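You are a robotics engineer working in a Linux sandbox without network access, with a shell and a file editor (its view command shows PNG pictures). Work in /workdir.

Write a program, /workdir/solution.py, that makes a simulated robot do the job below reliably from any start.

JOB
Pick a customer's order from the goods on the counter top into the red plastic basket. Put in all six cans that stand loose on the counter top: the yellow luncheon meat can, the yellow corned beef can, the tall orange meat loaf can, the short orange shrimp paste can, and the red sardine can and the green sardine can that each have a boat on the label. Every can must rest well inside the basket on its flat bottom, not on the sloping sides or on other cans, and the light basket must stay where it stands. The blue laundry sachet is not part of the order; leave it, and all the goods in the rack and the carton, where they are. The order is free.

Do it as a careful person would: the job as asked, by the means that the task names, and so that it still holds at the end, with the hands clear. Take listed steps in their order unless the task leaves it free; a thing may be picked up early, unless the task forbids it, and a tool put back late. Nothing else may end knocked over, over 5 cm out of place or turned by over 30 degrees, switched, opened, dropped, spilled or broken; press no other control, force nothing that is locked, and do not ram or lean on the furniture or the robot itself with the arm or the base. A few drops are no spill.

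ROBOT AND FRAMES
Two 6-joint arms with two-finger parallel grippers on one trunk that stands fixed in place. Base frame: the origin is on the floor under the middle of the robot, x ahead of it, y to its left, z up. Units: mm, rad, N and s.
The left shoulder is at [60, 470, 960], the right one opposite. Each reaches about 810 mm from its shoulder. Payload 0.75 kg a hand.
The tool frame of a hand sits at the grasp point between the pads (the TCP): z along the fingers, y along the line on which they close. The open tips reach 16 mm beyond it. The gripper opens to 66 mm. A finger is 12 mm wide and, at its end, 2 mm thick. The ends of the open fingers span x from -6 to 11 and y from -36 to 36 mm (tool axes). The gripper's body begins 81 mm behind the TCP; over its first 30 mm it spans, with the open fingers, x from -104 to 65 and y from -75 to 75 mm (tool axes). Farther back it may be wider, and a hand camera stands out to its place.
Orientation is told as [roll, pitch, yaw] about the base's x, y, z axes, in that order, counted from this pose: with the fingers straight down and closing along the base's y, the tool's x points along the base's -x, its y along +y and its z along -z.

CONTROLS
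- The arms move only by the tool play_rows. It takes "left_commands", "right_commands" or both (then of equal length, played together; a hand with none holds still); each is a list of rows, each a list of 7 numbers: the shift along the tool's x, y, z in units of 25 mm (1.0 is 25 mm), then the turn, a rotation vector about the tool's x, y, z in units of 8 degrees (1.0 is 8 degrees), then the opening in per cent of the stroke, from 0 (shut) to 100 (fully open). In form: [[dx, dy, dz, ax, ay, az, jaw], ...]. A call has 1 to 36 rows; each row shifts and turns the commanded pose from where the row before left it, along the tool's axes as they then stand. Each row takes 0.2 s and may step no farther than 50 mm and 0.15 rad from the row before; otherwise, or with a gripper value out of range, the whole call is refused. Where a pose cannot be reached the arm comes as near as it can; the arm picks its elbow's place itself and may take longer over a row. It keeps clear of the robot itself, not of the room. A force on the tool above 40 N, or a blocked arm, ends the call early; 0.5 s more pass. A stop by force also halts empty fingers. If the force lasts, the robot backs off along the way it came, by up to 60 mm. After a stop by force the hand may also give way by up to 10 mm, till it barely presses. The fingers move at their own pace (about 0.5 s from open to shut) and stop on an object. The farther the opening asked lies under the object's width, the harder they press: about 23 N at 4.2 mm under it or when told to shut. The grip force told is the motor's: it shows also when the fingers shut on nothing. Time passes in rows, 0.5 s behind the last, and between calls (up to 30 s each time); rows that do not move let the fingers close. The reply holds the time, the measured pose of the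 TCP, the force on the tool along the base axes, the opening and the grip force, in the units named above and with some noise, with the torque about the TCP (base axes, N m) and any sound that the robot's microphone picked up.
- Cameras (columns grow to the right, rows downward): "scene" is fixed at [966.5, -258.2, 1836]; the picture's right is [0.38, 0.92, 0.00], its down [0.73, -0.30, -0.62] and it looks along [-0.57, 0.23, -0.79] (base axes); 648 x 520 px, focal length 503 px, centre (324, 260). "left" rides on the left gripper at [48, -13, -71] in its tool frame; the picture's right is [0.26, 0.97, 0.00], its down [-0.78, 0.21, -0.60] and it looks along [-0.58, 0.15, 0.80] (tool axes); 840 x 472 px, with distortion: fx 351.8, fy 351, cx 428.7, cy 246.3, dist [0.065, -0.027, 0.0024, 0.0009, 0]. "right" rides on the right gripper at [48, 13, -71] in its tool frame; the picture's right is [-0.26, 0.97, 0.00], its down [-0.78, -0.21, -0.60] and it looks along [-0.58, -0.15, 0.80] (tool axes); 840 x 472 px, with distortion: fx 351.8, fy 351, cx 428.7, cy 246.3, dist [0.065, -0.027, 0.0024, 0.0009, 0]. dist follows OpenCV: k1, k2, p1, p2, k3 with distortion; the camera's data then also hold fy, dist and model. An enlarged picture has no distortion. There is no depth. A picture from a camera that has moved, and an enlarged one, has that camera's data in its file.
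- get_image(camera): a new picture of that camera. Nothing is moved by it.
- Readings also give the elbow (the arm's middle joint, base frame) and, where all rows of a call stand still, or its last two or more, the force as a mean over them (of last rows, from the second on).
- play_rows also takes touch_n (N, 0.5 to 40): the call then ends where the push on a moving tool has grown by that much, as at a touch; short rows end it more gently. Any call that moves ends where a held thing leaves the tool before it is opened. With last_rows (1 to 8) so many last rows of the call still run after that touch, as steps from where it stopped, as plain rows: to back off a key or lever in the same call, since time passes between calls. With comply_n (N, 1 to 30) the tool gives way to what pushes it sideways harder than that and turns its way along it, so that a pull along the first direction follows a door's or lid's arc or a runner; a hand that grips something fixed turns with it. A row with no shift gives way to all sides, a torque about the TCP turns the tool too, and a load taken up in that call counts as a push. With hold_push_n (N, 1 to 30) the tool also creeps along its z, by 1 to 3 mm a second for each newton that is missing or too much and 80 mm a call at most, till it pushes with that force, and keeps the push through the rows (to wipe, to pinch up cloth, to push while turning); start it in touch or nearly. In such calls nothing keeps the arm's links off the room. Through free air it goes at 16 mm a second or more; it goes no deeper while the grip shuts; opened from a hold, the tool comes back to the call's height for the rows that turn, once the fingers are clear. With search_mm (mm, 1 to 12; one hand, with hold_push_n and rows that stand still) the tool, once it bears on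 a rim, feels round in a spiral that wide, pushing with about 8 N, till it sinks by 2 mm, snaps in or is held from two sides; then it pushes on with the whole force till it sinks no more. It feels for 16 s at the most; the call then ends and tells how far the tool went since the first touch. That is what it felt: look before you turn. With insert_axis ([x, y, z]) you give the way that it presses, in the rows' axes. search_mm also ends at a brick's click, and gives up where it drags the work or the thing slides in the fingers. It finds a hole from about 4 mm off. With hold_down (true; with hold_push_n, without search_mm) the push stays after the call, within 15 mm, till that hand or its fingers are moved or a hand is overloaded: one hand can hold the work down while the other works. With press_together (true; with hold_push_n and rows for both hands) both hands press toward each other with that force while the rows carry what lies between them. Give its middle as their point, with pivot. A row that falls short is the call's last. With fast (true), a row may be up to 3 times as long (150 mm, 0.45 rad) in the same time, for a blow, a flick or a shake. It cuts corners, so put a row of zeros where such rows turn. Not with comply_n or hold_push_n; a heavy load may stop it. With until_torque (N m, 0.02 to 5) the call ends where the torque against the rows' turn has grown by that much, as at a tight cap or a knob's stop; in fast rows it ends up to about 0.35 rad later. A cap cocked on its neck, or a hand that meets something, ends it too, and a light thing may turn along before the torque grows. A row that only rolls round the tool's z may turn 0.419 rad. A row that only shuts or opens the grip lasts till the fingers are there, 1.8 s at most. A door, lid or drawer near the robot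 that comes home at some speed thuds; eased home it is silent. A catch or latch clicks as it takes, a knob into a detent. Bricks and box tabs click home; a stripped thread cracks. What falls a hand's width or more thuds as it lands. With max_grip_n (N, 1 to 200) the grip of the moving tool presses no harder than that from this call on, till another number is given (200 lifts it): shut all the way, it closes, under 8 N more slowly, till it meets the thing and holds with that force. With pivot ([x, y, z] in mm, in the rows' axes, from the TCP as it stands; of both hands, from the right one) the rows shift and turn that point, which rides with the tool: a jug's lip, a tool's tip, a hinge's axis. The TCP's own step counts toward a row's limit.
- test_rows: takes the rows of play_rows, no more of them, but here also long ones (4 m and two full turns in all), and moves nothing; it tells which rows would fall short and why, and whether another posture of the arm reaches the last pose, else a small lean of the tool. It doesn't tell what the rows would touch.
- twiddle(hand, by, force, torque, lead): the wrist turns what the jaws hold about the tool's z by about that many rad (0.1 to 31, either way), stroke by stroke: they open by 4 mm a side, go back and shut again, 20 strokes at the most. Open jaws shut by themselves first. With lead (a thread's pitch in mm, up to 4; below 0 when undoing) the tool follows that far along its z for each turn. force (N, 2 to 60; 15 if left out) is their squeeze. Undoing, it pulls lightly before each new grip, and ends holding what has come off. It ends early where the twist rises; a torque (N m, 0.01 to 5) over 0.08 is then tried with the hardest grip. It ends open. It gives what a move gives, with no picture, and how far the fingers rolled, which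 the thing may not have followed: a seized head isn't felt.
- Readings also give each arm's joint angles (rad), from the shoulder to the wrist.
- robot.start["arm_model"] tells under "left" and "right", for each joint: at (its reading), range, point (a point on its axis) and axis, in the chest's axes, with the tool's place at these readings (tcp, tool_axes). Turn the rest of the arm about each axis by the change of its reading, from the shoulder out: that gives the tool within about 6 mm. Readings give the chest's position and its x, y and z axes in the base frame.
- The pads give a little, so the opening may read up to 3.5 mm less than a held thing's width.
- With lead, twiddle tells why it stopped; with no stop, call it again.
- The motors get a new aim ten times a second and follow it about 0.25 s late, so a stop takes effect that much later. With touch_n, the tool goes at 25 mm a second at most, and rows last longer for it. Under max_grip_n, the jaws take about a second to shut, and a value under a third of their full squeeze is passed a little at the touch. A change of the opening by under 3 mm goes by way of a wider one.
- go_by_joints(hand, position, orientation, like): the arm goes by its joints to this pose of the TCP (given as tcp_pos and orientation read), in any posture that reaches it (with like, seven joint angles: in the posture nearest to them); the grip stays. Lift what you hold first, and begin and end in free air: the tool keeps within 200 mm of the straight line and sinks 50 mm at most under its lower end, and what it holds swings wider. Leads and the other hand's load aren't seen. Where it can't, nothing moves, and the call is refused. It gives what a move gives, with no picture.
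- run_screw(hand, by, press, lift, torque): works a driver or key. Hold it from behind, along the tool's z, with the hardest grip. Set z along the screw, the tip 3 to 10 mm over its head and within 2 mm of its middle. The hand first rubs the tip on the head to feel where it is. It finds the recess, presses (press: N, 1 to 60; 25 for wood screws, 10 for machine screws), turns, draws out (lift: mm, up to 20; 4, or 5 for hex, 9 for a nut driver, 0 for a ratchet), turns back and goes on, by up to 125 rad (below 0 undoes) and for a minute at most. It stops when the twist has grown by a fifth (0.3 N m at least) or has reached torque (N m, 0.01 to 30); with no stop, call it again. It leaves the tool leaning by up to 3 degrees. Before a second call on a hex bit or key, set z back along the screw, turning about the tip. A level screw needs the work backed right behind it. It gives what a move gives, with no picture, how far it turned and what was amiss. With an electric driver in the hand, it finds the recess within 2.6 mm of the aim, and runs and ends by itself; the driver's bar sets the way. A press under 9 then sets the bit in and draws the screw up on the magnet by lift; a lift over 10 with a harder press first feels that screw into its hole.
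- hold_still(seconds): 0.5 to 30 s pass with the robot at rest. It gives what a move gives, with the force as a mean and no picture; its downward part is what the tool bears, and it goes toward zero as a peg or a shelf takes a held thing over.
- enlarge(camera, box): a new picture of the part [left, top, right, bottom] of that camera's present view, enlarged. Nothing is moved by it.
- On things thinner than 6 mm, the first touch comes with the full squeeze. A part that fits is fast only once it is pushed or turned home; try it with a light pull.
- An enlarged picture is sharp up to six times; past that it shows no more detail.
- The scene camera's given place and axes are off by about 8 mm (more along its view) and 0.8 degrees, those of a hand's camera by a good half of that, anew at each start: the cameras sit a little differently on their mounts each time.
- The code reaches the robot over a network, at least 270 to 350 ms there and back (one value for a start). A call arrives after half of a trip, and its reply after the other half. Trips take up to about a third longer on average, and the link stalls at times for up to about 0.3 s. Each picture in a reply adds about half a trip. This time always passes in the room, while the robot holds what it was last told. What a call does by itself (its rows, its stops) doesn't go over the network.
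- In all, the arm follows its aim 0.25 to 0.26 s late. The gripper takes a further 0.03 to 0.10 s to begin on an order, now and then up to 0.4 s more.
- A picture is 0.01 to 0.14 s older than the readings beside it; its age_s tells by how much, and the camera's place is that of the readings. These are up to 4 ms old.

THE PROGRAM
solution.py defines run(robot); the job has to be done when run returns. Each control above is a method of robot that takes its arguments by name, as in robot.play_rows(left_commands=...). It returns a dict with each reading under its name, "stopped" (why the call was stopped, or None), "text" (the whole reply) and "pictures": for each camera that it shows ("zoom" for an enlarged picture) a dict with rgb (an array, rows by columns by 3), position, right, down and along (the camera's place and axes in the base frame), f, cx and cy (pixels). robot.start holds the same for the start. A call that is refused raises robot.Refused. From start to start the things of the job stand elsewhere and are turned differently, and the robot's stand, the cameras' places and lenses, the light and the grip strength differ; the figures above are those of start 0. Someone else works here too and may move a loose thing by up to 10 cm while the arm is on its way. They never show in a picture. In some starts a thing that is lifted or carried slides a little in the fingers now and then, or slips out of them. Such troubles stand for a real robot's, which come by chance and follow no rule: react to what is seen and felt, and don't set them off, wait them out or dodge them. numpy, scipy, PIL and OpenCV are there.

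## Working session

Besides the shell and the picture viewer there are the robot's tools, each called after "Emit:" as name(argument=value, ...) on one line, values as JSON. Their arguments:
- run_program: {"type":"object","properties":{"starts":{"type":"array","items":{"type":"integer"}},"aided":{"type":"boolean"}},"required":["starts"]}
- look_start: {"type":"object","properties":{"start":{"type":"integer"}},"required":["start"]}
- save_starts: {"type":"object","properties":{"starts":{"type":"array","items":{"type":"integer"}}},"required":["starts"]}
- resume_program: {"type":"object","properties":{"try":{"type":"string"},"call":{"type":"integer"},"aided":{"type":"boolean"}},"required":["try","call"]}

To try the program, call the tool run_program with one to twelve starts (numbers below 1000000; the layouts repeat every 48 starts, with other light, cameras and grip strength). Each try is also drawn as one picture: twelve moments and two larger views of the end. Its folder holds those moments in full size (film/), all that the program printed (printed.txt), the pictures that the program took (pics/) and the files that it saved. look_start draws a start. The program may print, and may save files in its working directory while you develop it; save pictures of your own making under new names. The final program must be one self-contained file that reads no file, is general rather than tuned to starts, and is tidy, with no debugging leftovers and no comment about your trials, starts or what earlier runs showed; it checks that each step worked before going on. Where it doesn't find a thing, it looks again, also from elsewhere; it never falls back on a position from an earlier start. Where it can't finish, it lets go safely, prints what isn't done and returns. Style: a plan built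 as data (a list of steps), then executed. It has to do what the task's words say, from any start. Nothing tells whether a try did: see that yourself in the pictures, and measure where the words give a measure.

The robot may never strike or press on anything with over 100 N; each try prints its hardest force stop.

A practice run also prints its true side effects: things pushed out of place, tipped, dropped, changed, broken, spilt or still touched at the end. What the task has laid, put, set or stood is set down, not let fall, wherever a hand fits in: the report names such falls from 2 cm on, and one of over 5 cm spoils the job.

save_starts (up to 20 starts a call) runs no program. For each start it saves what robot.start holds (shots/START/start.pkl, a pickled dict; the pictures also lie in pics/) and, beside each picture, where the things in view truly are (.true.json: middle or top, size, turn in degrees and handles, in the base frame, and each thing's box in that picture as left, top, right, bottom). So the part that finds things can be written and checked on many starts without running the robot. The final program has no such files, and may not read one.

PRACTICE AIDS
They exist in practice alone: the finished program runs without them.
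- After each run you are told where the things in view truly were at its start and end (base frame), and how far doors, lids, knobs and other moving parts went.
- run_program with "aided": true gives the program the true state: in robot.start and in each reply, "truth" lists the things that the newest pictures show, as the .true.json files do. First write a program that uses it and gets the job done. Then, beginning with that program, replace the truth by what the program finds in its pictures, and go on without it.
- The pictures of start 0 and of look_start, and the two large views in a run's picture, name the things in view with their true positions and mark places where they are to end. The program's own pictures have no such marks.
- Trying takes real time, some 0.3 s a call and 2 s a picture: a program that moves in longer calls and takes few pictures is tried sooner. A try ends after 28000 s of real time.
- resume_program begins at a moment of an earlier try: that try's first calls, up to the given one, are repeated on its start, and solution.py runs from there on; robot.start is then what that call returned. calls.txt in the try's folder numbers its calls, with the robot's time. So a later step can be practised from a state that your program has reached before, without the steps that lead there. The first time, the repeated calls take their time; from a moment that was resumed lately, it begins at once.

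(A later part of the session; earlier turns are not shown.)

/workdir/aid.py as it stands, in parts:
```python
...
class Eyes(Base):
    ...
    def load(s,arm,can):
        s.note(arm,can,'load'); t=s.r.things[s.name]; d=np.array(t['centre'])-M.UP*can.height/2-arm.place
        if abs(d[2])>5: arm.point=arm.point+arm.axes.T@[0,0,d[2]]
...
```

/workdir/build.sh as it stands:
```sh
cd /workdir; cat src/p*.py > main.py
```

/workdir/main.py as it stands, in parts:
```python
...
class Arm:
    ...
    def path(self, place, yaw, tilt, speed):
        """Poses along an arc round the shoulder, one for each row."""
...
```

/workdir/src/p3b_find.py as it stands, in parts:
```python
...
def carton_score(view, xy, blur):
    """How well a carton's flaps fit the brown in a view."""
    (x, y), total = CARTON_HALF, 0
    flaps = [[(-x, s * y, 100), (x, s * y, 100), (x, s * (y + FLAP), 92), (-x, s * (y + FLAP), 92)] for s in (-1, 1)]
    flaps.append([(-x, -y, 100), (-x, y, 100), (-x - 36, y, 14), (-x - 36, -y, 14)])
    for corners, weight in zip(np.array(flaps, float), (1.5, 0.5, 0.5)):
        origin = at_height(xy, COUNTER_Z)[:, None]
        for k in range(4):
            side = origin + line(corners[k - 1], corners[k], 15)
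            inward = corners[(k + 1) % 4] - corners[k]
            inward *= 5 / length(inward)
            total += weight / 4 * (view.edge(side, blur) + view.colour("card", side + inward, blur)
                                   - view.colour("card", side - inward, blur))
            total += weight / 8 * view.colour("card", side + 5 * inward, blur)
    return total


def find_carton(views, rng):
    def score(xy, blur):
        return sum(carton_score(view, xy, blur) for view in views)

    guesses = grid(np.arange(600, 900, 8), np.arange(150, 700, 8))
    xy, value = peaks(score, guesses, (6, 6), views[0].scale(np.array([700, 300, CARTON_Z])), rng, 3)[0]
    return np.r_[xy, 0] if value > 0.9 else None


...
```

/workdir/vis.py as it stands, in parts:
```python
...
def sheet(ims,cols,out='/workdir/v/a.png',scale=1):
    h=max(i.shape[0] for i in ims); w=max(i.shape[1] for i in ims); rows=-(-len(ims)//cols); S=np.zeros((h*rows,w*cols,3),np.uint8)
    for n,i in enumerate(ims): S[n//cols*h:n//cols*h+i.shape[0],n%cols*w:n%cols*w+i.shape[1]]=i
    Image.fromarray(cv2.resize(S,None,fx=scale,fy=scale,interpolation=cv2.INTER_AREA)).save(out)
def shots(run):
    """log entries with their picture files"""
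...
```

```bash
cd /workdir && cat src/p4_arm.py src/p5_job.py aid.py
```

```text
# ---------------------------------------------------------------- moving

class Trouble(Exception):
    """A step did not go as planned."""


def hinges(hand, tcp, axes):
    """The angles of shoulder and elbow in a pose, the elbow's place and the axis of both."""
    wrist = tcp - HAND * axes[:, 2] - SHOULDER[hand]
    out = np.r_[wrist[:2] / length(wrist[:2]), 0]
    bend = np.arccos(min(length(wrist) / ARM, 1))
    pitch = np.arctan2(length(wrist[:2]), wrist[2]) - bend
    elbow = SHOULDER[hand] + ARM / 2 * (out * np.sin(pitch) + UP * np.cos(pitch))
    return np.array([pitch, 2 * bend]), elbow, np.cross(UP, out)


class Arm:
    """Steers a point that rides with the tool: the TCP, or the foot of a held can.

    A pose is [x, y, z, yaw, tilt, tilt before leaning out for reach].
    """

    def __init__(self, robot, hand):
        self.robot, self.hand, self.reading = robot, hand, robot.start
        self.twist = np.eye(3)          # from the tool's axes as read to the true ones
        self.point = np.zeros(3)
        self.opening = STROKE
        self.start_afresh()

    def read(self, name):
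        return np.array(self.reading[f"{self.hand}_{name}"], float)

    @property
    def tcp(self):
        return self.read("tcp_pos")

    @property
    def axes(self):
        return Rotation.from_euler("xyz", self.read("orientation")).as_matrix() @ tool_axes(0, 0) @ self.twist

    @property
    def place(self):
        """Where the steered point is, by the readings."""
        return self.tcp + self.axes @ self.point

    @property
    def aim(self):
        """Where the steered point is meant to be."""
        return self.pose[:3] + tool_axes(*self.pose[3:5]) @ self.point

    def start_afresh(self):
        """Sets the command to the pose that is read, so that later rows start from a known one."""
        self.command = self.tcp, self.axes @ self.twist.T
        _, pitch, yaw = Rotation.from_matrix(self.axes @ tool_axes(0, 0)).as_euler("xyz")
        self.pose = np.r_[self.tcp, yaw, -pitch, -pitch]
        self.angles, self.lag = hinges(self.hand, *self.command)[0], np.zeros(2)
        with suppress(self.robot.Refused):
            self.reading = self.robot.go_by_joints(
                hand=self.hand, position=self.tcp.tolist(), orientation=self.read("orientation").tolist(),
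                like=self.read("joint angles").tolist())

    def leaning_out(self, place, yaw, tilt):
        """The pose that has the point at a place, leaning out no more than the reach needs."""
        tilts = tilt + np.radians(np.arange(0, 25, 0.25))
        x, y, z = self.point
        flat = np.stack([z * np.sin(tilts) - x * np.cos(tilts), np.full_like(tilts, y)], -1)
        tcps = place - at_height(turned(flat, yaw), -x * np.sin(tilts) - z * np.cos(tilts))
        spans = np.maximum(stretch(self.hand, tcps, yaw, tilts, strict=False), REACH)
        best = spans.argmin()
        wrist = tcps[best] - HAND * tool_axes(yaw, tilts[best])[:, 2] - SHOULDER[self.hand]
        return np.r_[tcps[best] - wrist * max(1 - (REACH + 4) / spans[best], 0), yaw, tilts[best], tilt]

    def path(self, place, yaw, tilt, speed):
        """Poses along an arc round the shoulder, one for each row."""
        shoulder = SHOULDER[self.hand][:2]
        start, end = (np.r_[length(p[:2] - shoulder), bearing(self.hand, p), p[2], a, b]
                      for p, a, b in ((self.aim, *self.pose[[3, 5]]), (place, yaw, tilt)))
        way = end - start
        far = length(np.r_[way[0], way[1] * max(start[0], end[0]), way[2]])
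        share = np.linspace(0, 1, int(max(far / (0.2 * speed), length(way[3:]) / 0.09)) + 2)[1:]
        share -= 0.5 * np.sin(2 * np.pi * share) / (2 * np.pi)
        return [self.leaning_out(np.r_[shoulder + r * heading(a), z], b, c)
                for r, a, z, b, c in start + share[:, None] * way]

    def leading(self, pose):
        """The command for a pose. Shoulder and elbow trail theirs, by more when they lift."""
        tcp, axes = pose[:3], tool_axes(*pose[3:5]) @ self.twist.T
        angles, elbow, axis = hinges(self.hand, tcp, axes)
        reach = length(tcp[:2] - SHOULDER[self.hand][:2]) / 1000
        least = np.array([0.003, 0.0]) + self.holds() * reach * np.array([0.012, 0.006])
        most = least + (0.007 + 0.06 * reach, 0.014)
        self.angles, self.lag = angles, np.clip(self.lag - 10 * (angles - self.angles), least, most)
        for centre, lag in ((elbow, self.lag[1]), (SHOULDER[self.hand], self.lag[0])):
            lift = rotation(-lag * axis)
            tcp, axes = centre + lift @ (tcp - centre), lift @ axes
        return tcp, axes

    def rows_to(self, pose):
        (tcp, axes), self.command, self.pose = self.command, self.leading(pose), pose
        shift, turn = self.command[0] - tcp, Rotation.from_matrix(axes.T @ self.command[1]).as_rotvec()
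        parts = int(max(length(shift) / 48, length(turn) / 0.145)) + 1
        return [np.r_[(axes @ rotation(turn * k / parts)).T @ shift / parts / 25, turn / parts / np.radians(8),
                      100 * self.opening / STROKE].tolist() for k in range(parts)]

    def play(self, poses):
        """Plays the poses as rows; returns why the arm stopped early, or None."""
        rows = [row for pose in poses for row in self.rows_to(pose)]
        for first in range(0, len(rows), 36):
            self.reading = self.robot.play_rows(**{f"{self.hand}_commands": rows[first:first + 36]})
            stopped = self.reading["stopped"] or next((key for key in self.reading if "out of reach" in key), None)
            if stopped:
                self.start_afresh()
                return stopped
        return None

    def go(self, place, yaw=None, tilt=None, speed=150):
        yaw, tilt = self.pose[3] if yaw is None else yaw, self.pose[5] if tilt is None else tilt
        return self.play(self.path(np.asarray(place, float), yaw, tilt, speed))

    def grip(self, opening):
        self.opening = opening
        self.play([self.pose] * 2)

    def holds(self):
        return self.opening == 0 and 2 * CAN_R - 8 < self.read("grip_width") < 2 * CAN_R + 4


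# ---------------------------------------------------------------- the job

CRUISE_Z = 1120.0       # of the TCP of an empty hand
LOOK_Z = 1165.0


class Picker:
    def __init__(self, robot):
        self.rng = np.random.default_rng(0)
        self.arms = {hand: Arm(robot, hand) for hand in HANDS}
        self.eyes = Eyes(robot, self.arms, self.rng)

    def travel(self, arm, place, yaw=None, tilt=None, speed=150):
        """A move through free air. Friction alone can stop one, so it is taken up again."""
        holding = arm.holds()
        yaw, tilt = arm.pose[3] if yaw is None else yaw, arm.pose[5] if tilt is None else tilt
        for _ in range(3):
            stopped = arm.go(place, yaw, tilt, speed)
            if holding and not arm.holds():
                raise Trouble("the can slipped out of the fingers")
            if not stopped:
                return
            speed = min(speed, 60)
        raise Trouble(f"the {arm.hand} arm was stopped: {stopped}")

    def reach(self, arm, place, speed=45):
        """A short move near things, aimed off by what the arm missed last time."""
        self.travel(arm, place + np.clip(arm.aim - arm.place, -5, 5), speed=speed)

    def rise(self, arm, z):
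        """Straight up, till the readings show that height."""
        for _ in range(3):
            if arm.place[2] < z - 6:
                self.travel(arm, arm.aim + UP * (z - arm.place[2]), speed=90)

    def park(self, arm):
        """Up and aside, over the robot's own base and out of the scene camera's way."""
        self.rise(arm, CRUISE_Z - 25)
        yaw = -1.45 if arm.hand == "left" else 1.45
        self.travel(arm, np.r_[SHOULDER[arm.hand][:2] + 215 * heading(yaw), CRUISE_Z], yaw, 0.1, speed=220)

    def overlook(self, arm, xy):
        """Holds the hand's camera high, with a place in the clear part of its picture."""
        yaw, far = bearing(arm.hand, xy), length(xy - SHOULDER[arm.hand][:2])
        out = np.clip(far - 70, 215, 490)
        tilt = np.clip(np.arctan2(far - out + 60, LOOK_Z - RIM_Z + 60) - 0.38, 0.1, 0.7)
        arm.opening = STROKE
        self.travel(arm, np.r_[SHOULDER[arm.hand][:2] + out * heading(yaw), LOOK_Z], yaw, tilt, speed=220)

    def take(self, arm, move):
        """Finds the can with the hand camera, grips it and lifts it."""
        can, yaw, tilt = move.can, move.pick_yaw, move.tilt
        lid = np.r_[can.xy + self.eyes.drift[arm.hand], can.top]
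        view = min(tilt, 0.6, max(length(can.xy - SHOULDER[arm.hand][:2]) - 220, 50) / 250)
        arm.opening = STROKE
        self.travel(arm, np.r_[lid[:2] - heading(yaw) * (20 + 100 * view), CRUISE_Z - 20], yaw, view, speed=220)
        lid = self.eyes.lid(arm, can, lid, 20)
        self.travel(arm, lid + UP * 55, yaw, tilt, speed=100)
        for height, slack in ((30, (5, 2.5, 8)), (-GRIP_DEPTH, (6, 4, 4))):
            for _ in range(3):
                self.reach(arm, lid + UP * height)
                lid = self.eyes.lid(arm, can, lid, 10)
                miss = lid + UP * height - arm.place
                if (abs(np.r_[turned(miss[:2], -yaw), miss[2]]) < slack).all():
                    break
            else:
                raise Trouble(f"the fingers could not be set round the {can.kind} can")
        arm.grip(0)
        if not arm.holds():
            raise Trouble(f"the fingers missed the {can.kind} can")
        arm.point = arm.axes.T @ (lid - UP * can.height - arm.tcp) * (1, 0, 1)
        self.rise(arm, HOVER_Z)
        self.eyes.load(arm, can)

    def stand(self, arm, move):
        """Carries the held can to its goal and stands it there."""
        can, ground = move.can, FLOOR_Z if move.into_basket else COUNTER_Z
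        goal = move.goal + self.eyes.drift[arm.hand]
        self.travel(arm, np.r_[goal, HOVER_Z], move.goal_yaw, speed=110)
        self.eyes.load(arm, can)
        for z in (HANDLE_Z + 5, HANDLE_Z - 25, ground + 15):
            self.reach(arm, np.r_[goal, z])
            self.eyes.note(arm, can, 'z%.0f' % z, False)
            if arm.place[2] > z + 12:
                raise Trouble(f"the {can.kind} can landed on something")
        self.eyes.load(arm, can)
        self.reach(arm, np.r_[goal, ground - 6], speed=25)
        self.eyes.note(arm, can, 'down')
        if arm.place[2] > ground + 10:
            raise Trouble(f"the {can.kind} can landed on something")
        arm.grip(RELEASE if move.into_basket else STROKE)
        arm.point = np.zeros(3)
        self.eyes.note(arm, can, 'open')
        self.rise(arm, HANDLE_Z + 50)
        self.eyes.note(arm, can, 'left')

    def work(self):
        for arm in self.arms.values():
            self.park(arm)
        scene = self.eyes.survey()
        for arm in self.arms.values():
            self.overlook(arm, scene.basket[:2])
            self.eyes.calibrate(arm, scene)
            self.park(arm)
        for _ in range(12):
            scene = self.eyes.survey()
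            if not scene.loose:
                return
            plan = Planner(scene, self.rng).plan()
            for move in plan[:1 if plan[0].into_basket else 2]:
                arm = self.arms[move.hand]
                try:
                    self.eyes.begin(move, scene)
                    self.take(arm, move)
                    self.stand(arm, move)
                except Trouble as trouble:
                    print('TROUBLE', trouble)
                    self.eyes.note(arm, move.can, 'trouble')
                    arm.grip(STROKE)
                    arm.point = np.zeros(3)
                    self.park(arm)
                    break
                self.park(arm)


def run(robot):
    Picker(robot).work()
import sys, pickle, numpy as np, dev
sys.path.insert(0,'/workdir')
import main as M
np.set_printoptions(suppress=True,precision=1,linewidth=200)
class Spy:
    def __init__(s,robot):
        s.robot=robot; s.start=robot.start; s.Refused=robot.Refused; s.n=0; s.log=[]; s.things={}; s.sachet=None; s.absorb(robot.start); s.tag=''; s.t=0
    def absorb(s,r):
        T=r.get('truth',[]); b=[t for t in T if t['name']=='plastic basket']
        if b: s.things['basket']=b[0]
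        c=dev.carton_of(T)
        for t in T:
            if 'sachet' in t['name'] and abs(t['centre'][2]-925)<8 and t['centre'][1]<250: s.sachet=t
        if c is not None: s.things['carton']=c
        for t in T:
            if t['name'].endswith(' can') and 'fish' not in t['name']:
                n=t['name']
                if n.startswith('boat'):
                    if 'red' not in s.things and t['centre'][1]>s.things['basket']['centre'][1]: n='red'
                    elif 'green' not in s.things and t['centre'][1]<s.things['basket']['centre'][1]: n='green'
                    else:
                        two=[u for u in T if u['name']==t['name']]
                        d=lambda u,k: np.linalg.norm(np.array(u['centre'])-s.things[k]['centre']) if k in s.things else 1e4
                        n=min(('red','green'),key=lambda k:d(t,k))
                        if len(two)==2:
                            o=[u for u in two if u is not t][0]
                            if d(o,n)<d(t,n): n='green' if n=='red' else 'red'
                s.things[n]=t
    def __getattr__(s,name):
        def f(**k):
            r=getattr(s.robot,name)(**k); s.n+=1; s.absorb(r); s.t=r.get('time',s.t)
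            e={a:b for a,b in r.items() if a not in('pictures','text','truth')}
            s.log.append(dict(n=s.n,call=name,args=k,reply=e,things=dict(s.things),tag=s.tag,sachet=s.sachet,truth=r.get('truth') if r.get('pictures') else None,pics={c:{a:b for a,b in p.items() if a!='rgb'} for c,p in r.get('pictures',{}).items()}))
            if r.get('stopped') or any('out of reach' in k for k in r): log('   STOP',s.n,r.get('stopped'),[(k,r[k]) for k in r if 'out of reach' in k])
            snd=[l for l in r['text'].split('\n') if 'sound' in l or 'heard' in l]
            if snd: log('   SOUND',s.n,snd)
            return r
        return f
    def save(s): pickle.dump(s.log,open('log.pkl','wb'))
def cans(spy): return {n:t for n,t in spy.things.items() if n not in('basket','carton')}
Base=M.Eyes
class Eyes(Base):
    def __init__(s,robot,arms,rng): Base.__init__(s,robot,arms,rng); s.r=robot
    def basket(s):
        b=s.r.things['basket']; return np.array([*b['centre'][:2],np.radians(b['yaw'])])
    def survey(s):
        s.r.tag='survey'; s.scene_view(); b=s.basket(); out=[]
        for n,t in cans(s.r).items():
            xy=np.array(t['centre'][:2]); c=M.Can(dev.KIND.get(n,n),xy,bool(M.depth_inside(b,M.FLOOR_AXES,xy)>0)); c.name=n
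            if t['tilt']>20: log('TIPPED',t)
            if t['tilt']>20 and not c.packed: continue
            if 'carton' in s.r.things and M.carton_gap(s.r.things['carton'],xy)<15: continue
            out.append(c)
        return M.Scene(b,out,s.r.things.get('carton'))
    def calibrate(s,arm,scene):
        s.r.tag='calibrate'; v=s.hand_view(arm); p=arm.tcp
        def sc(q,b):
            R=M.Rotation.from_rotvec(np.radians(q[:,3:])).inv()
            return sum(M.can_edges(v,M.CanShape(v,p+R.apply(np.r_[c.xy,c.top]-p-q[:,:3]),R.apply(M.UP)),c.height,b) for c in scene.cans)
        q,score=M.best_fit(4,sc,np.zeros(6),[4,4,4,3,3,3],6,s.rng,rounds=22)
        log('CALIB',arm.hand,q,score)
        if score>0.8: arm.twist=M.rotation(np.radians(q[3:])@arm.axes)
    def begin(s,move,scene):
        s.name=getattr(move.can,'name',None) or s.name; s.move=move
        log('MOVE',s.r.n,'t',s.r.t,s.name,move.hand,move.can.xy,'tilt %.0f'%np.degrees(move.tilt),'->',move.goal,move.into_basket,np.round(getattr(move,'costs',0),2).tolist())
    def lid(s,arm,can,guess,radius):
        s.r.tag='lid%d %s'%(radius,s.name); s.r.get_image(camera=arm.hand); t=s.r.things[s.name]
        lid=np.r_[t['centre'][:2],t['centre'][2]+can.height/2]
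        log('   lid',s.r.n,np.r_[M.turned((lid-arm.place)[:2],-arm.pose[3]),(lid-arm.place)[2]],'err',arm.place-arm.aim)
        if np.linalg.norm(lid-guess)>radius+5: raise M.Trouble('moved by %s'%(lid-guess))
        return lid
    def load(s,arm,can):
        s.note(arm,can,'load'); t=s.r.things[s.name]; d=np.array(t['centre'])-M.UP*can.height/2-arm.place
        if abs(d[2])>5: arm.point=arm.point+arm.axes.T@[0,0,d[2]]
    def note(s,arm,can,tag,pic=True):
        if not pic: return log('  ',tag,s.r.n,'err',arm.place-arm.aim,'F',arm.read('contact_force'))
        s.r.tag=tag+' '+s.name; s.r.get_image(camera=arm.hand); t=s.r.things[s.name]
        foot=np.array(t['centre'])-M.UP*can.height/2
        log('  ',tag,s.r.n,'err',arm.place-arm.aim,'true-read',foot-arm.place,'true-goal',foot[:2]-s.move.goal,'footz %.0f'%t['foot_top_z'][0],'tilt',t['tilt'],'lean %.0f'%np.degrees(arm.pose[4]-arm.pose[5]),'w',arm.read('grip_width'),'F',arm.read('contact_force'),'basket',s.r.things['basket']['centre'][:2])
def log(*a): print(*a,file=open('notes.txt','a'))
def run(robot):
    M.Eyes=Eyes; M.print=log; spy=Spy(robot)
    try: M.run(spy)
    finally: spy.save()
```

```bash
cd /workdir && cat vis.py dev.py t/reg.py t/surv2.py t2.py showlog.py; ls runs; ls runs/015_start12 | head -30; ls runs/015_start12/pics | wc -l
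```

```text
import sys,glob,pickle,json,numpy as np,cv2
sys.path.insert(0,'/workdir')
import main as M, lib, dev
from PIL import Image
from scipy.spatial.transform import Rotation as Rot
np.set_printoptions(suppress=True,precision=1,linewidth=200)
rng=np.random.default_rng(0)
def canvas(v,k=1): return cv2.resize((255*np.clip(v.rgb,0,1)**0.75).astype(np.uint8),None,fx=k,fy=k,interpolation=cv2.INTER_CUBIC)
def draw(im,v,pts,col,k=1):
    p=v.pixels(np.asarray(pts,float)).ravel(); uv=np.clip(np.c_[p.real,p.imag],-5000,5000); lib.draw(im,uv,col,k,False)
def drawcan(im,v,lid,axis,h,col,k=1):
    s=M.CanShape(v,np.array(lid,float),np.array(axis,float))
    for c in(s.far_arc(),s.near_arc(3.5),s.near_arc(h-.5),s.flank(1,h),s.flank(-1,h)): draw(im,v,c,col,k)
def sheet(ims,cols,out='/workdir/v/a.png',scale=1):
    h=max(i.shape[0] for i in ims); w=max(i.shape[1] for i in ims); rows=-(-len(ims)//cols); S=np.zeros((h*rows,w*cols,3),np.uint8)
    for n,i in enumerate(ims): S[n//cols*h:n//cols*h+i.shape[0],n%cols*w:n%cols*w+i.shape[1]]=i
    Image.fromarray(cv2.resize(S,None,fx=scale,fy=scale,interpolation=cv2.INTER_AREA)).save(out)
def shots(run):
    """log entries with their picture files"""
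    L=pickle.load(open(f'/workdir/{run}/log.pkl','rb')); F=[f for f in sorted(glob.glob(f'/workdir/{run}/pics/*.png'),key=lambda f:int(f.split('/')[-1].split('_')[0])) if '/000_' not in f]
    last={}
    for e in L:
        last={**last,**e['reply']}; e['reply']=last
    E=[e for e in L if e['pics']]
    assert len(E)==len(F),(len(E),len(F))
    for e,f in zip(E,F): e['file']=f
    return E
def tool(r,h): return np.array(r[h+'_tcp_pos']),Rot.from_euler('xyz',r[h+'_orientation']).as_matrix()@np.diag([-1.,1,-1])

def stitched(E4):
    P=[lib.load(e['file']) for e in E4]
    return {**P[0],'rgb':np.vstack([np.hstack([p['rgb'] for p in P[:2]]),np.hstack([p['rgb'] for p in P[2:]])])}
def surveys(run):
    E=[e for e in shots(run) if e['tag']=='survey']
    return [E[i:i+4] for i in range(0,len(E),4)]
def scene_of(e):
    b=e['things']['basket']; b=np.array([*b['centre'][:2],np.radians(b['yaw'])]); out=[]
    for n,t in e['things'].items():
        if n in('basket','carton') or t['centre'][2]<900: continue
        xy=np.array(t['centre'][:2]); c=M.Can(dev.KIND.get(n,n),xy,packed=bool(M.depth_inside(b,M.FLOOR_AXES,xy)>0)); c.t=t; out.append(c)
    s=M.Scene(b,out,e['things'].get('carton')); return s
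RUNS=[f'runs/015_start{s}' for s in (0,1,4,5,6,8,11,12,13,16,17,19)]
def stitched(E4):
    import os
    P=[lib.load(e['file']) for e in E4]; whole=lib.load(os.path.dirname(E4[0]['file'])+'/000_scene.png')['rgb']; T=[]
    for p,e in zip(P,E4):
        l,t,r,b=e['args']['box']; T.append(p['rgb']*np.median((whole[t:b,l:r]+1.)/(p['rgb'][::2,::2]+1.)))
    return {**P[0],'rgb':np.vstack([np.hstack(T[:2]),np.hstack(T[2:])])}
import os
def mounts(run):
    f=f'/workdir/{run}/mounts.pkl'
    if not os.path.exists(f):
        s=int(run.split('start')[1]); S=pickle.load(open(f'/workdir/shots/{s%48}/start.pkl','rb')); out={}
        for h in M.HANDS:
            v=M.View(S['pictures'][h]); p,T=tool(S,h); v.position=(v.position-p)@T; v.axes=v.axes@T
            sh,sc=M.best_fit(3,lambda t,b:M.finger_score(v,t,b),np.zeros(3),[6,6,6],3.5,rng); out[h]=(v.position+sh,v.axes,sh,sc)
        pickle.dump(out,open(f,'wb'))
    return pickle.load(open(f,'rb'))
def handview(run,e,twist=np.eye(3),**k):
    h=list(e['pics'])[0]; v=M.View(lib.load(e['file']),**k); p,T=tool(e['reply'],h); T=T@twist; m=mounts(run)[h]
    v.position,v.axes=p+T@m[0],m[1]@T.T; return h,v,p,T
import json, numpy as np
KIND={'luncheon meat can':'yellow','corned beef can':'yellow','meat loaf can':'orange','shrimp paste can':'short'}
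def carton_of(things):
    for t in things:
        if t['name']=='sardine carton': return np.array(t["centre"][:2])
        if t['name']=='sardine carton front flap': return np.array([t['centre'][0]+112,t["centre"][1]])
        if t['name']=='card drawer': return np.array([t['centre'][0]+257,t["centre"][1]-32])
CARTON={0:(805,400),4:(805,400),5:(755,400),8:(755,400)}
def true_scene(M,s):
    allt=sum((json.load(open(f'/workdir/shots/{s}/pics/000_{c}.true.json'))['things'] for c in ('scene','left','right')),[])
    b=[t for t in allt if t['name']=='plastic basket'][0]
    cans={(t['name'],*t['centre'][:2]) for t in allt if t['name'].endswith(' can') and 'fish' not in t['name']}
    cs=[M.Can(KIND.get(n,'red' if y>b['centre'][1] else 'green'),np.array([x,y])) for n,x,y in sorted(cans)]
    car=carton_of(allt)
    if car is None and s in CARTON: car=np.array(CARTON[s],float)
    return M.Scene(np.array([*b['centre'][:2],np.radians(b['yaw'])]),cs,car)
import sys,time,re; sys.path.insert(0,'/workdir')
from vis import *
def planes(v):
    g=cv2.cvtColor(v.rgb,cv2.COLOR_RGB2Lab)*np.float32([1,1.5,1.5])
    d=((cv2.Scharr(g,-1,1,0)+1j*cv2.Scharr(g,-1,0,1))**2).sum(-1)/16
    s=cv2.GaussianBlur(d.real,(0,0),2.5)+1j*cv2.GaussianBlur(d.imag,(0,0),2.5); tot=cv2.GaussianBlur(abs(d),(0,0),2.5)
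    ok=(abs(s)>0.93*tot)&(abs(d)>60)
    val=v.rgb.max(-1); sat=1-v.rgb.min(-1)/(val+1e-6)
    ok&=cv2.dilate((((val<0.42)&(sat<0.2))|(v.maps['red',0]>.3)).astype(np.uint8),np.ones((9,9)))==0
    ok[:6]=ok[-6:]=False; ok[:,:6]=ok[:,-6:]=False
    r,c=np.nonzero(ok); a=np.angle(s[r,c])/2; l=np.c_[np.cos(a),np.sin(a),-c*np.cos(a)-r*np.sin(a)]
    n=l@v.lens@v.axes; return n/M.length(n)[:,None],ok
def manhattan(v):
    n,ok=planes(v); w=np.zeros(3)
    for sig in (5,4,3,2,2,1.5,1.5,1,1,1,1,.8,.8,.8):
        m=n@M.rotation(w).T; k=abs(m).argmin(1); r=m[np.arange(len(m)),k]; J=np.cross(m,np.eye(3)[k]); W=1/(1+(r/np.radians(sig))**2)**2
        w=w-np.linalg.solve((J.T*W)@J+1e-1*np.eye(3),(J.T*W)@r)
    return np.degrees(w),ok,np.bincount(k,W,3)
if __name__=='__main__':
  ims=[]
  for run in RUNS[int(sys.argv[1])::2]:
    down={'left':[],'right':[]}
    for l in open(run+'/notes.txt'):
        if l.startswith('MOVE'): h='left' if ' left ' in l else 'right'; b='True' in l
        m=re.match(r'\s+down \d+ err \[(.*?)\] true-read \[(.*?)\]',l)
        if m and b: down[h].append([float(x) for x in m[2].split()])
    for e in shots(run):
        if e['tag']!='calibrate': continue
        h,v,p,T=handview(run,e); S=scene_of(e)
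        def sc(q,b):
            w=v.nudged(q,p); return 2*M.basket_score(w,S.basket,b)+sum(M.can_score(w,c,b) for c in S.cans)
        q,s=M.best_fit(4,sc,np.zeros(6),[6,6,4,3,3,3],2,rng,rounds=25)
        w,ok,cnt=manhattan(v); v2=v.nudged(np.r_[0,0,0,w],p)
        q2,s2=M.best_fit(2,lambda q,b:M.basket_score(v2.nudged(np.c_[q,q*0],p),S.basket,b),np.zeros(3),[10,10,6],2,rng)
        print(run[9:],h[0],'mount %.2f'%mounts(run)[h][3],'obj',q,'%.2f'%s,'| lines',q2,w,'%.2f'%s2,cnt.round(),'| down',np.mean(down[h],0) if down[h] else '')
        im=canvas(v); im[ok]=(0,255,0); ims.append(im)
  sheet(ims,3,scale=.7,out='/workdir/v/s%s.png'%sys.argv[1])
import sys,time; sys.path.insert(0,'/workdir')
from vis import *
for s in range(int(sys.argv[1]),36,2):
    if f'runs/015_start{s}' in RUNS: continue
    v=M.View(lib.load(f'shots/{s}/pics/000_scene.png')); T=dev.true_scene(M,s)
    b=M.find_basket(v,12,rng)
    if b is None: print(s,'NO BASKET'); continue
    v.position[2]-=b[3]; off=b[:2]-T.basket[:2]; v.position[:2]-=off; b[:2]-=off; c=M.find_carton([v],rng)
    head='%d off %s dz %.0f yaw %.1f %.2f carton %s'%(s,off.round(),b[3],np.degrees(M.wrap(b[2]-T.basket[2])),M.basket_score(v,b[:3],.6),c if c is None else (c[:2]-(T.carton[:2] if T.carton is not None else 0)).round()); b=b[:3]
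    spots=M.counter_grid(4); spots=spots[(M.depth_inside(b,M.RIM_AXES,spots)<-12)]
    if c is not None: spots=spots[(abs(spots-c[:2])>np.add(M.CARTON_HALF,15)).any(1)]
    sg=list(M.standing_cans(v,spots,False,rng)); ch=M.choose(v,sg,M.ORDER); out=[]
    for can,val in ch:
        n=min(T.cans,key=lambda t:M.length(t.xy-can.xy)); d=can.xy-n.xy
        out.append('%s%.2f'%(can.kind[0],val)+('/%.0f'%M.length(d) if M.length(d)<18 and n.kind==can.kind else ' BAD %s@%.0f %s'%(n.kind,M.length(d),can.xy.round())))
    rest=sorted([(round(float(val),2),can.kind,can.xy.round().tolist()) for can,val in sg if not any(M.clash(v,can,o) for o,_ in ch)])[::-1][:1]
    print(head,'|',len(ch),' '.join(out),rest if rest[0][0]>.4 else '')
from lib import *
from scipy.optimize import least_squares
def truecam(s):
    p=load(f'shots/{s}/pics/000_scene.png'); R=camR(p); T=[t for t in truth(s) if t['name'].endswith('can') and 'fish' not in t['name']]
    def res(q):
        Rq=R@Rot.from_rotvec(q[:3]).as_matrix().T; out=[]
        for t in T:
            P=np.vstack([ell(t['centre'],27,27,0,z,40) for z in t['foot_top_z']])
            uv=project(p,P,Rq,p['position']+q[3:6]); b=t['box']
            out+=list((uv.min(0)+uv.max(0))/2-[(b[0]+b[2])/2,(b[1]+b[3])/2])
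        return np.r_[out,q[:3]/0.014*0.5,q[3:6]/8*0.5]
    r=least_squares(res,np.zeros(6)); q=r.x
    return R@Rot.from_rotvec(q[:3]).as_matrix().T,p['position']+q[3:6],q,r.fun
if __name__=='__main__':
    for s in range(0,36):
        R,t,q,f=truecam(s); print(s,np.degrees(q[:3]).round(2),q[3:].round(1),np.abs(f[:-6]).max().round(2))
    out=[]
    for s,f in ((5,'runs/004_start5/pics/001_zoom.png'),(0,'runs/003_start0/pics/012_zoom.png')):
        R,t,q,_=truecam(s); p=load(f); b=[x for x in truth(s) if x['name']=='plastic basket'][0]
        k=1.5; im=cv2.resize(p['rgb'],None,fx=k,fy=k,interpolation=cv2.INTER_CUBIC); im=(255*(im/255.)**0.7).astype(np.uint8)
        y=np.radians(b['yaw'])
        draw(im,project(p,ell(b['centre'],137,102,y,1003),R,t),(0,255,0),k)
        draw(im,project(p,ell(b['centre'],115,80,y,923),R,t),(0,255,255),k)
        out.append(im)
    Image.fromarray(np.hstack(out)).save('v/a.png')
import sys,pickle,numpy as np
np.set_printoptions(suppress=True,precision=1,linewidth=200)
L=pickle.load(open(sys.argv[1]+'/log.pkl','rb')); a,b=int(sys.argv[2]),int(sys.argv[3]); name=sys.argv[4] if len(sys.argv)>4 else None
for e in L:
    if a<=e['n']<=b:
        if e['call']=='play_rows':
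            h='left' if 'left_commands' in e['args'] else 'right'; r=e['reply']; rows=np.array(e['args'][h+'_commands'])
            print(e['n'],r['time'],h[0],len(rows),'rows',(rows[:,:3].sum(0)*25),'jaw %.0f'%rows[-1,6],{k:v for k,v in e['args'].items() if 'comm' not in k} or '',r[h+'_tcp_pos'],np.degrees(r[h+'_orientation']),'F',r[h+'_contact_force'],r[h+'_grip_width'],(r['stopped'] or '')[:90])
        else:
            t=e['things'].get(name); print(e['n'],e['call'],e['tag'],t and (t['centre'],t['tilt']))
003_start0
004_start5
005_start11
006_start0
007_start8
008_start10
008_start14
008_start2
008_start9
009_start18
009_start21
009_start24
010_start18
010_start21
011_start21
012_start10
012_start14
013_start10
014_start14
015_start0
015_start1
015_start11
015_start12
015_start13
015_start16
015_start17
015_start19
015_start4
015_start5
015_start6
015_start8
calls.txt
film
film.png
log.pkl
mounts.pkl
notes.txt
pics
printed.txt
solution.py
172
```

```bash
cd /workdir && cat lib.py && head -70 runs/015_start12/notes.txt | cut -c1-230 && python3 - <<'E'
from vis import *
E

```

```text
import numpy as np, json, cv2, pickle, glob
from PIL import Image
from scipy.spatial.transform import Rotation as Rot
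R0=np.diag([-1.,1,-1])
def load(path):
    p=json.load(open(path.replace('.png','.json')))
    for k in ('position','right','down','along','dist'):
        if k in p: p[k]=np.array(p[k],float)
    p['rgb']=np.array(Image.open(path).convert('RGB'))
    return p
def camR(p):
    M=np.array([p['right'],p['down'],p['along']]); u,s,v=np.linalg.svd(M); return u@v
def project(p,X,R=None,t=None):
    R=camR(p) if R is None else R; t=p['position'] if t is None else t
    c=(np.asarray(X,float)-t)@R.T
    x=c[...,0]/c[...,2]; y=c[...,1]/c[...,2]
    if 'dist' in p:
        k1,k2,p1,p2,k3=p['dist']; r2=x*x+y*y; g=1+k1*r2+k2*r2*r2+k3*r2**3
        x,y=x*g+2*p1*x*y+p2*(r2+2*x*x), y*g+p1*(r2+2*y*y)+2*p2*x*y
    return np.stack([p['f']*x+p['cx'],p.get('fy',p['f'])*y+p['cy']],-1)
def ell(c,a,b,yaw,z,n=90):
    t=np.linspace(0,2*np.pi,n,endpoint=False); x=a*np.cos(t); y=b*np.sin(t)
    return np.stack([c[0]+x*np.cos(yaw)-y*np.sin(yaw),c[1]+x*np.sin(yaw)+y*np.cos(yaw),np.full(n,z)],-1)
def draw(img,uv,col,s=1,closed=True):
    cv2.polylines(img,[np.round(((uv+0.5)*s-0.5)*16).astype(np.int32)],closed,col,1,cv2.LINE_AA,4)
def truth(s,cam='scene'): return json.load(open(f'/workdir/shots/{s}/pics/000_{cam}.true.json'))['things']
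CALIB left [-1.2 -1.2  0.2 -1.2  3.5 -0.4] 0.4799605670941244
CALIB right [-0.2  2.6  1.  -0.4  6.4  0.8] 0.5299766798829699
MOVE 18 t 42.8 shrimp paste can right [ 527. -331.] tilt 47 -> [493.  63.] True [0.009999999776482582, 0.10000000149011612]
   lid 20 [  80.6   -3.7 -126.5] err [-2.3  2.9  0.5]
   lid 23 [ -0.1  -0.9 -29.1] err [-1.8 -1.   0.3]
   lid 25 [-0.2 -0.5 13.6] err [-1.9  0.5  0.7]
   load 28 err [-0.8 -0.3  3.7] true-read [-2.2  3.2 -0.1] true-goal [  33. -390.] footz 1039 tilt 1 lean 0 w 52.7 F [  0.6   0.7 -10.7] basket [445.0, 18.0]
   load 30 err [-1.3 -3.  -2.9] true-read [-1.7  3.   1.9] true-goal [-3.  0.] footz 1032 tilt 2 lean 1 w 52.7 F [-10.4 -16.   -4.8] basket [445.0, 18.0]
   z1019 31 err [ 0.4 -2.3  2. ] F [-11.8 -18.4  -6.1]
   z989 32 err [ 0.2 -2.7  1.6] F [22.5 30.1  4.1]
   z938 33 err [ 0.8 -2.3  1.1] F [3.  2.4 6.1]
   load 34 err [ 0.8 -2.3  1.1] true-read [-3.6  4.6  1.5] true-goal [-3.  5.] footz 938 tilt 1 lean 0 w 52.7 F [3.  2.4 6.1] basket [445.0, 18.0]
   down 36 err [ 1.7 -1.5  5. ] true-read [-3.9  4.2  2.1] true-goal [-3.  5.] footz 923 tilt 0 lean 0 w 52.7 F [5.5 6.7 8.1] basket [445.0, 18.0]
   open 38 err [ 2.1 -2.2  5.3] true-read [ -4.2   5.  -36.5] true-goal [-3.  5.] footz 923 tilt 0 lean 0 w 59.9 F [-0.3 -1.3  0.4] basket [445.0, 18.0]
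   left 41 err [ 0.5 -0.5 -5.1] true-read [  -2.6    3.3 -139.6] true-goal [-3.  5.] footz 923 tilt 0 lean 1 w 59.9 F [ 9.9 13.8 -0.5] basket [445.0, 18.0]
MOVE 47 t 102.1 red left [385. 188.] tilt 47 -> [529.  15.] True [0.009999999776482582, 0.11999999731779099]
   lid 49 [ 82.8  -0.1 -93. ] err [-2.3  1.5  0.7]
   lid 52 [ -1.5  -0.5 -30.7] err [-0.9  0.4  0.1]
   lid 54 [-0.5 -0.7 13.5] err [-0.1  0.7  0.7]
   load 57 err [-0.7  2.   3.2] true-read [-0.7 -0.9  0.3] true-goal [-145.  174.] footz 1037 tilt 1 lean 0 w 52.9 F [  1.7  -0.7 -11.7] basket [445.0, 18.0]
   load 59 err [-0.8  0.8  0.4] true-read [-1.2 -0.8 -1.2] true-goal [-2.  0.] footz 1033 tilt 1 lean 1 w 52.9 F [-20.   26.4 -16.3] basket [445.0, 18.0]
   z1019 60 err [-2.3  0.5 -0.3] F [ 24.3 -29.8   9.7]
   z989 61 err [-3.8 -0.7 -0.2] F [ 21.7 -27.5   6.3]
   z938 62 err [-1.9 -0.9  2.9] F [ 10.2 -13.9   4.1]
   load 63 err [-1.9 -0.9  2.9] true-read [-0.9 -0.8 -1.9] true-goal [ 1. -1.] footz 939 tilt 0 lean 0 w 52.9 F [ 10.2 -13.9   4.1] basket [445.0, 18.0]
   down 65 err [ 2.1 -1.1  9.6] true-read [-2.   0.2 -0.4] true-goal [2. 0.] footz 923 tilt 0 lean 0 w 52.8 F [ 1.2 -1.3  9.4] basket [445.0, 18.0]
   open 67 err [-0.1 -0.4  3.9] true-read [ -0.3  -0.3 -68.4] true-goal [2. 0.] footz 923 tilt 0 lean 0 w 59.5 F [ 0.  -0.6  3.4] basket [445.0, 18.0]
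   left 70 err [ 0.8 -0.1 -3.5] true-read [  -1.2   -0.6 -141.2] true-goal [2. 0.] footz 923 tilt 0 lean 0 w 59.5 F [-18.8  23.5  -9.5] basket [445.0, 18.0]
MOVE 76 t 147.2 meat loaf can right [ 323. -330.] tilt 41 -> [469.  -3.] True [0.0, 0.10999999940395355]
   lid 78 [ 51.8  -2.1 -94. ] err [-1.6  1.5  1.7]
   lid 81 [ -1.2   0.3 -29.2] err [-0.6 -0.6  2.1]
   lid 83 [ 0.4  0.5 13.6] err [-0.7 -1.2  2.4]
   load 86 err [-1.9  0.4  1.8] true-read [ 1.2 -1.1  0.4] true-goal [-146. -327.] footz 1034 tilt 1 lean 0 w 52.9 F [ -8.6  -1.6 -11.5] basket [445.0, 18.0]
   load 88 err [-2.  -1.7 -1.7] true-read [-2.   2.7  2.9] true-goal [-4.  1.] footz 1032 tilt 4 lean 3 w 52.7 F [-14.7 -24.1 -12.9] basket [445.0, 18.0]
   z1019 89 err [-3.1  0.2 -4.1] F [ -9.9 -13.6  -5.2]
   z989 90 err [-3.8  0.7 -2. ] F [ 9.  15.2 -1. ]
   z938 91 err [-4.1  1.5 -2.9] F [16.9 28.4  2.3]
   load 92 err [-4.1  1.5 -2.9] true-read [-0.8  4.2  2.2] true-goal [-1.  5.] footz 939 tilt 2 lean 0 w 52.7 F [16.9 28.4  2.3] basket [445.0, 18.0]
   down 94 err [-3.8  1.   1.1] true-read [-1.2  4.4  2.2] true-goal [-1.  4.] footz 923 tilt 1 lean 0 w 52.7 F [13.3 23.8  4.2] basket [445.0, 18.0]
   open 96 err [-3.6  0.4  1.2] true-read [ -0.3   4.1 -71.2] true-goal [0. 3.] footz 923 tilt 0 lean 0 w 59.6 F [-4.5 -6.8 -2.8] basket [445.0, 18.0]
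   left 98 err [-1.3  0.7 -3.3] true-read [  -2.6    3.8 -136.2] true-goal [0. 3.] footz 923 tilt 0 lean 0 w 59.6 F [-14.8 -23.4 -10.1] basket [445.0, 18.0]
MOVE 104 t 189.2 corned beef can left [531. 386.] tilt 20 -> [424.  54.] True [0.0, 0.10000000149011612]
   lid 106 [ 56.6   1.  -92.8] err [-1.8 -0.7  0.5]
   lid 109 [ -0.3  -0.6 -32. ] err [-1.2  1.  -0.5]
   lid 111 [-0.5 -0.3 14.5] err [-0.7  1.2 -1. ]
   load 114 err [-0.   0.1 -0.2] true-read [-1.  -0.1 -0.3] true-goal [107. 331.] footz 1035 tilt 1 lean 0 w 52.6 F [-18.6   3.8 -14.1] basket [445.0, 18.0]
   load 116 err [2.4 0.5 0.5] true-read [-1.4 -1.5 -2.3] true-goal [ 1. -1.] footz 1032 tilt 0 lean 0 w 52.6 F [-19.4  22.4 -19. ] basket [445.0, 18.0]
   z1019 117 err [ 0.7  3.1 -0.2] F [ 22.9 -23.3  12.4]
   z989 118 err [1.2 2.3 0.2] F [ 21.4 -20.9   9. ]
   z938 119 err [-0.1  1.8 -0.3] F [ 19.4 -19.5   4.8]
   load 120 err [-0.1  1.8 -0.3] true-read [ 0.3 -1.5 -6.3] true-goal [-1. -2.] footz 931 tilt 1 lean 0 w 52.6 F [ 19.4 -19.5   4.8] basket [445.0, 18.0]
   down 122 err [-0.5 -0.4  5.2] true-read [-0.6 -0.8  0.7] true-goal [-1. -3.] footz 923 tilt 1 lean 0 w 52.6 F [ 11.7 -10.8  14.5] basket [445.0, 18.0]
   open 124 err [-0.9  0.1  4.7] true-read [  0.7  -0.1 -77.4] true-goal [ 0. -2.] footz 923 tilt 0 lean 0 w 59.5 F [-1.4  1.2  1.8] basket [445.0, 18.0]
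   left 127 err [-1.2  0.1 -3.2] true-read [   1.    -0.1 -140.3] true-goal [ 0. -2.] footz 923 tilt 0 lean 0 w 59.5 F [-18.3  18.5 -12.2] basket [445.0, 18.0]
MOVE 133 t 230.7 green right [ 399. -233.] tilt 20 -> [403. -27.] True [0.0, 0.12999999523162842]
   lid 135 [ 57.4  -3.1 -92.5] err [-3.7  1.5  0.3]
   lid 138 [ -0.4  -0.2 -30.3] err [-1.8  1.   0. ]
   lid 140 [ 0.6  0.2 14.4] err [-2.2  0.5 -0.4]
   load 143 err [-1.6  0.2  0.3] true-read [ 1.1 -0.5  0.9] true-goal [  -2. -207.] footz 1036 tilt 1 lean 0 w 53.2 F [-11.4  -7.2 -11.4] basket [445.0, 18.0]
   load 145 err [-0.3 -2.9 -1.1] true-read [ 0.3 -0.1 -1.6] true-goal [ 0. -3.] footz 1031 tilt 0 lean 1 w 53.2 F [-17.6 -21.5 -15.3] basket [445.0, 18.0]
   z1019 146 err [-0.2 -2.3  3. ] F [10.  10.4  9.2]
   z989 147 err [-0.9 -1.  -1.9] F [21.7 24.2  9.2]
   z938 148 err [-1.5 -0.2 -1.6] F [17.6 21.7  4.2]
   load 149 err [-1.5 -0.2 -1.6] true-read [ 0.6  0.1 -2.1] true-goal [0. 1.] footz 935 tilt 1 lean 0 w 53.2 F [17.6 21.7  4.2] basket [445.0, 18.0]
   down 151 err [-1.5  1.1  6.9] true-read [-0.  -0.2 -2.2] true-goal [0. 1.] footz 923 tilt 1 lean 0 w 53.2 F [12.6 14.9  7.6] basket [445.0, 18.0]
   open 153 err [-2.6  0.6  4.9] true-read [  1.3   0.9 -72.6] true-goal [0. 1.] footz 923 tilt 0 lean 0 w 60.1 F [11.  14.7  5. ] basket [445.0, 18.0]
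   left 156 err [-0.8 -0.3 -2.2] true-read [  -0.5    1.8 -140.5] true-goal [0. 1.] footz 923 tilt 0 lean 0 w 60.1 F [-15.9 -20.4 -10.6] basket [445.0, 18.0]
MOVE 162 t 269.8 luncheon meat can left [314. 329.] tilt 10 -> [361.  27.] True [0.009999999776482582, 0.3199999928474426]
   lid 164 [ 39.1  -0.7 -93.5] err [-1.1  1.5  1.3]
   lid 167 [ -0.5  -0.5 -30.7] err [0.2 1.7 2. ]
```

View /workdir/runs/015_start12/film.png

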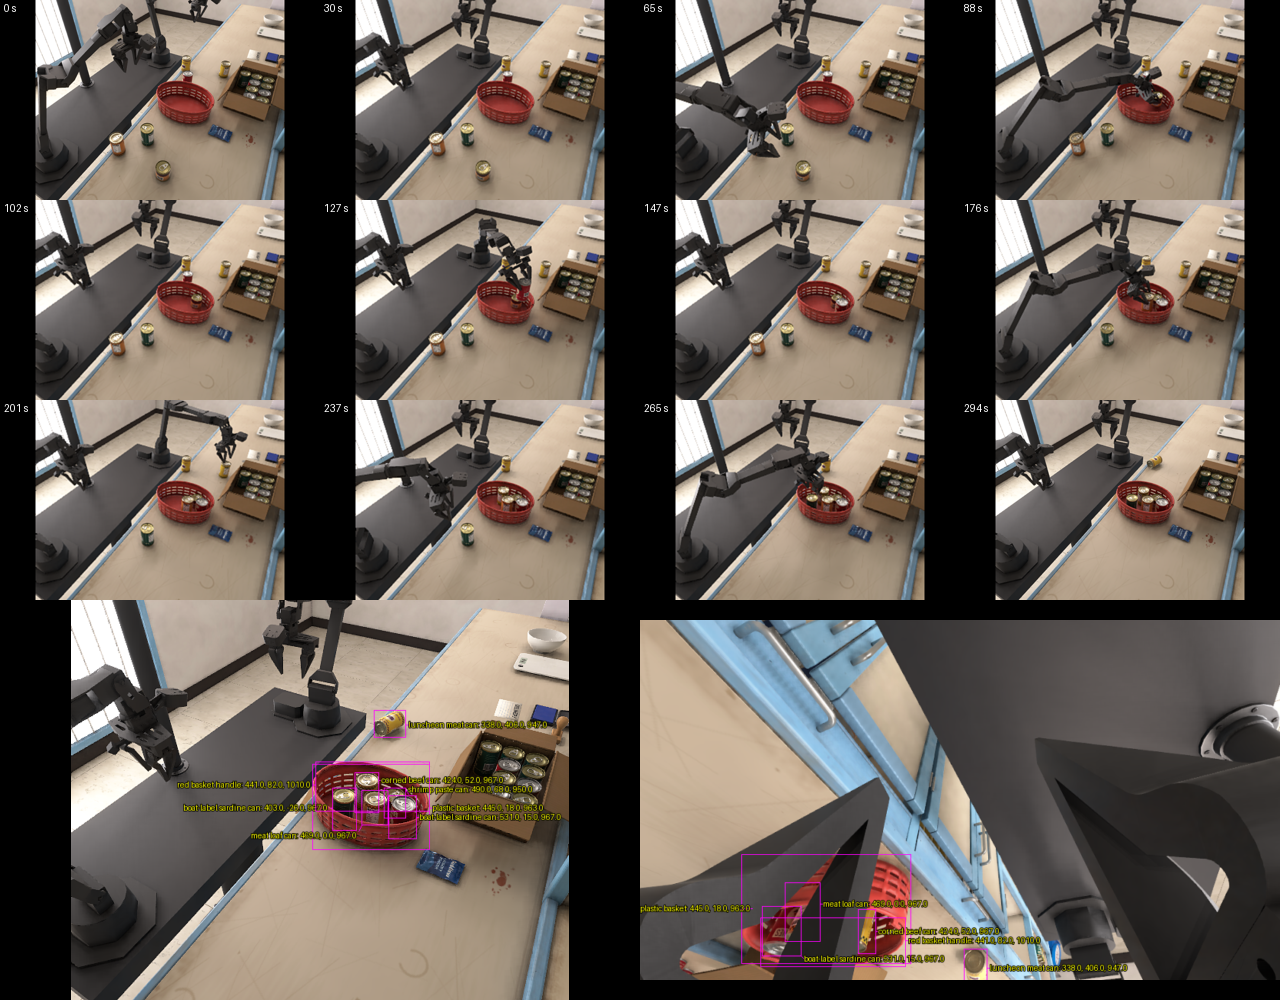

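```bash
cd /workdir && sed -i 's/(y + FLAP)/(y + SIDE_FLAP)/g; s/-x - 36/-x - FRONT_FLAP/g; s/return np.r_\[xy, 0\] if value > 0.9 else None/return xy if value > 0.9 else None/' src/p3b_find.py && sed -i 's/packed=bool/in_basket=bool/; s/s=M.Scene(b,out,e\[.things.\].get(.carton.)); return s/c=e["things"].get("carton"); return M.Scene(b,out,None if c is None else np.array(c[:2]))/' vis.py && sh build.sh && cat > t/show.py <<'E'
import sys; sys.path.insert(0,'/workdir')
from vis import *
run=sys.argv[1]; a,b=int(sys.argv[2]),int(sys.argv[3]); ims=[]
for e in shots(run):
    if a<=e['n']<=b and e['tag']!='survey':
        im=lib.load(e['file'])['rgb'].copy(); cv2.putText(im,'%d %s'%(e['n'],e['tag']),(5,25),0,0.8,(0,255,0),2); ims.append(im)
sheet(ims,3,scale=float(sys.argv[4]) if len(sys.argv)>4 else .7)
E
python3 t/show.py runs/015_start12 47 70
```

```text
(no output)
```

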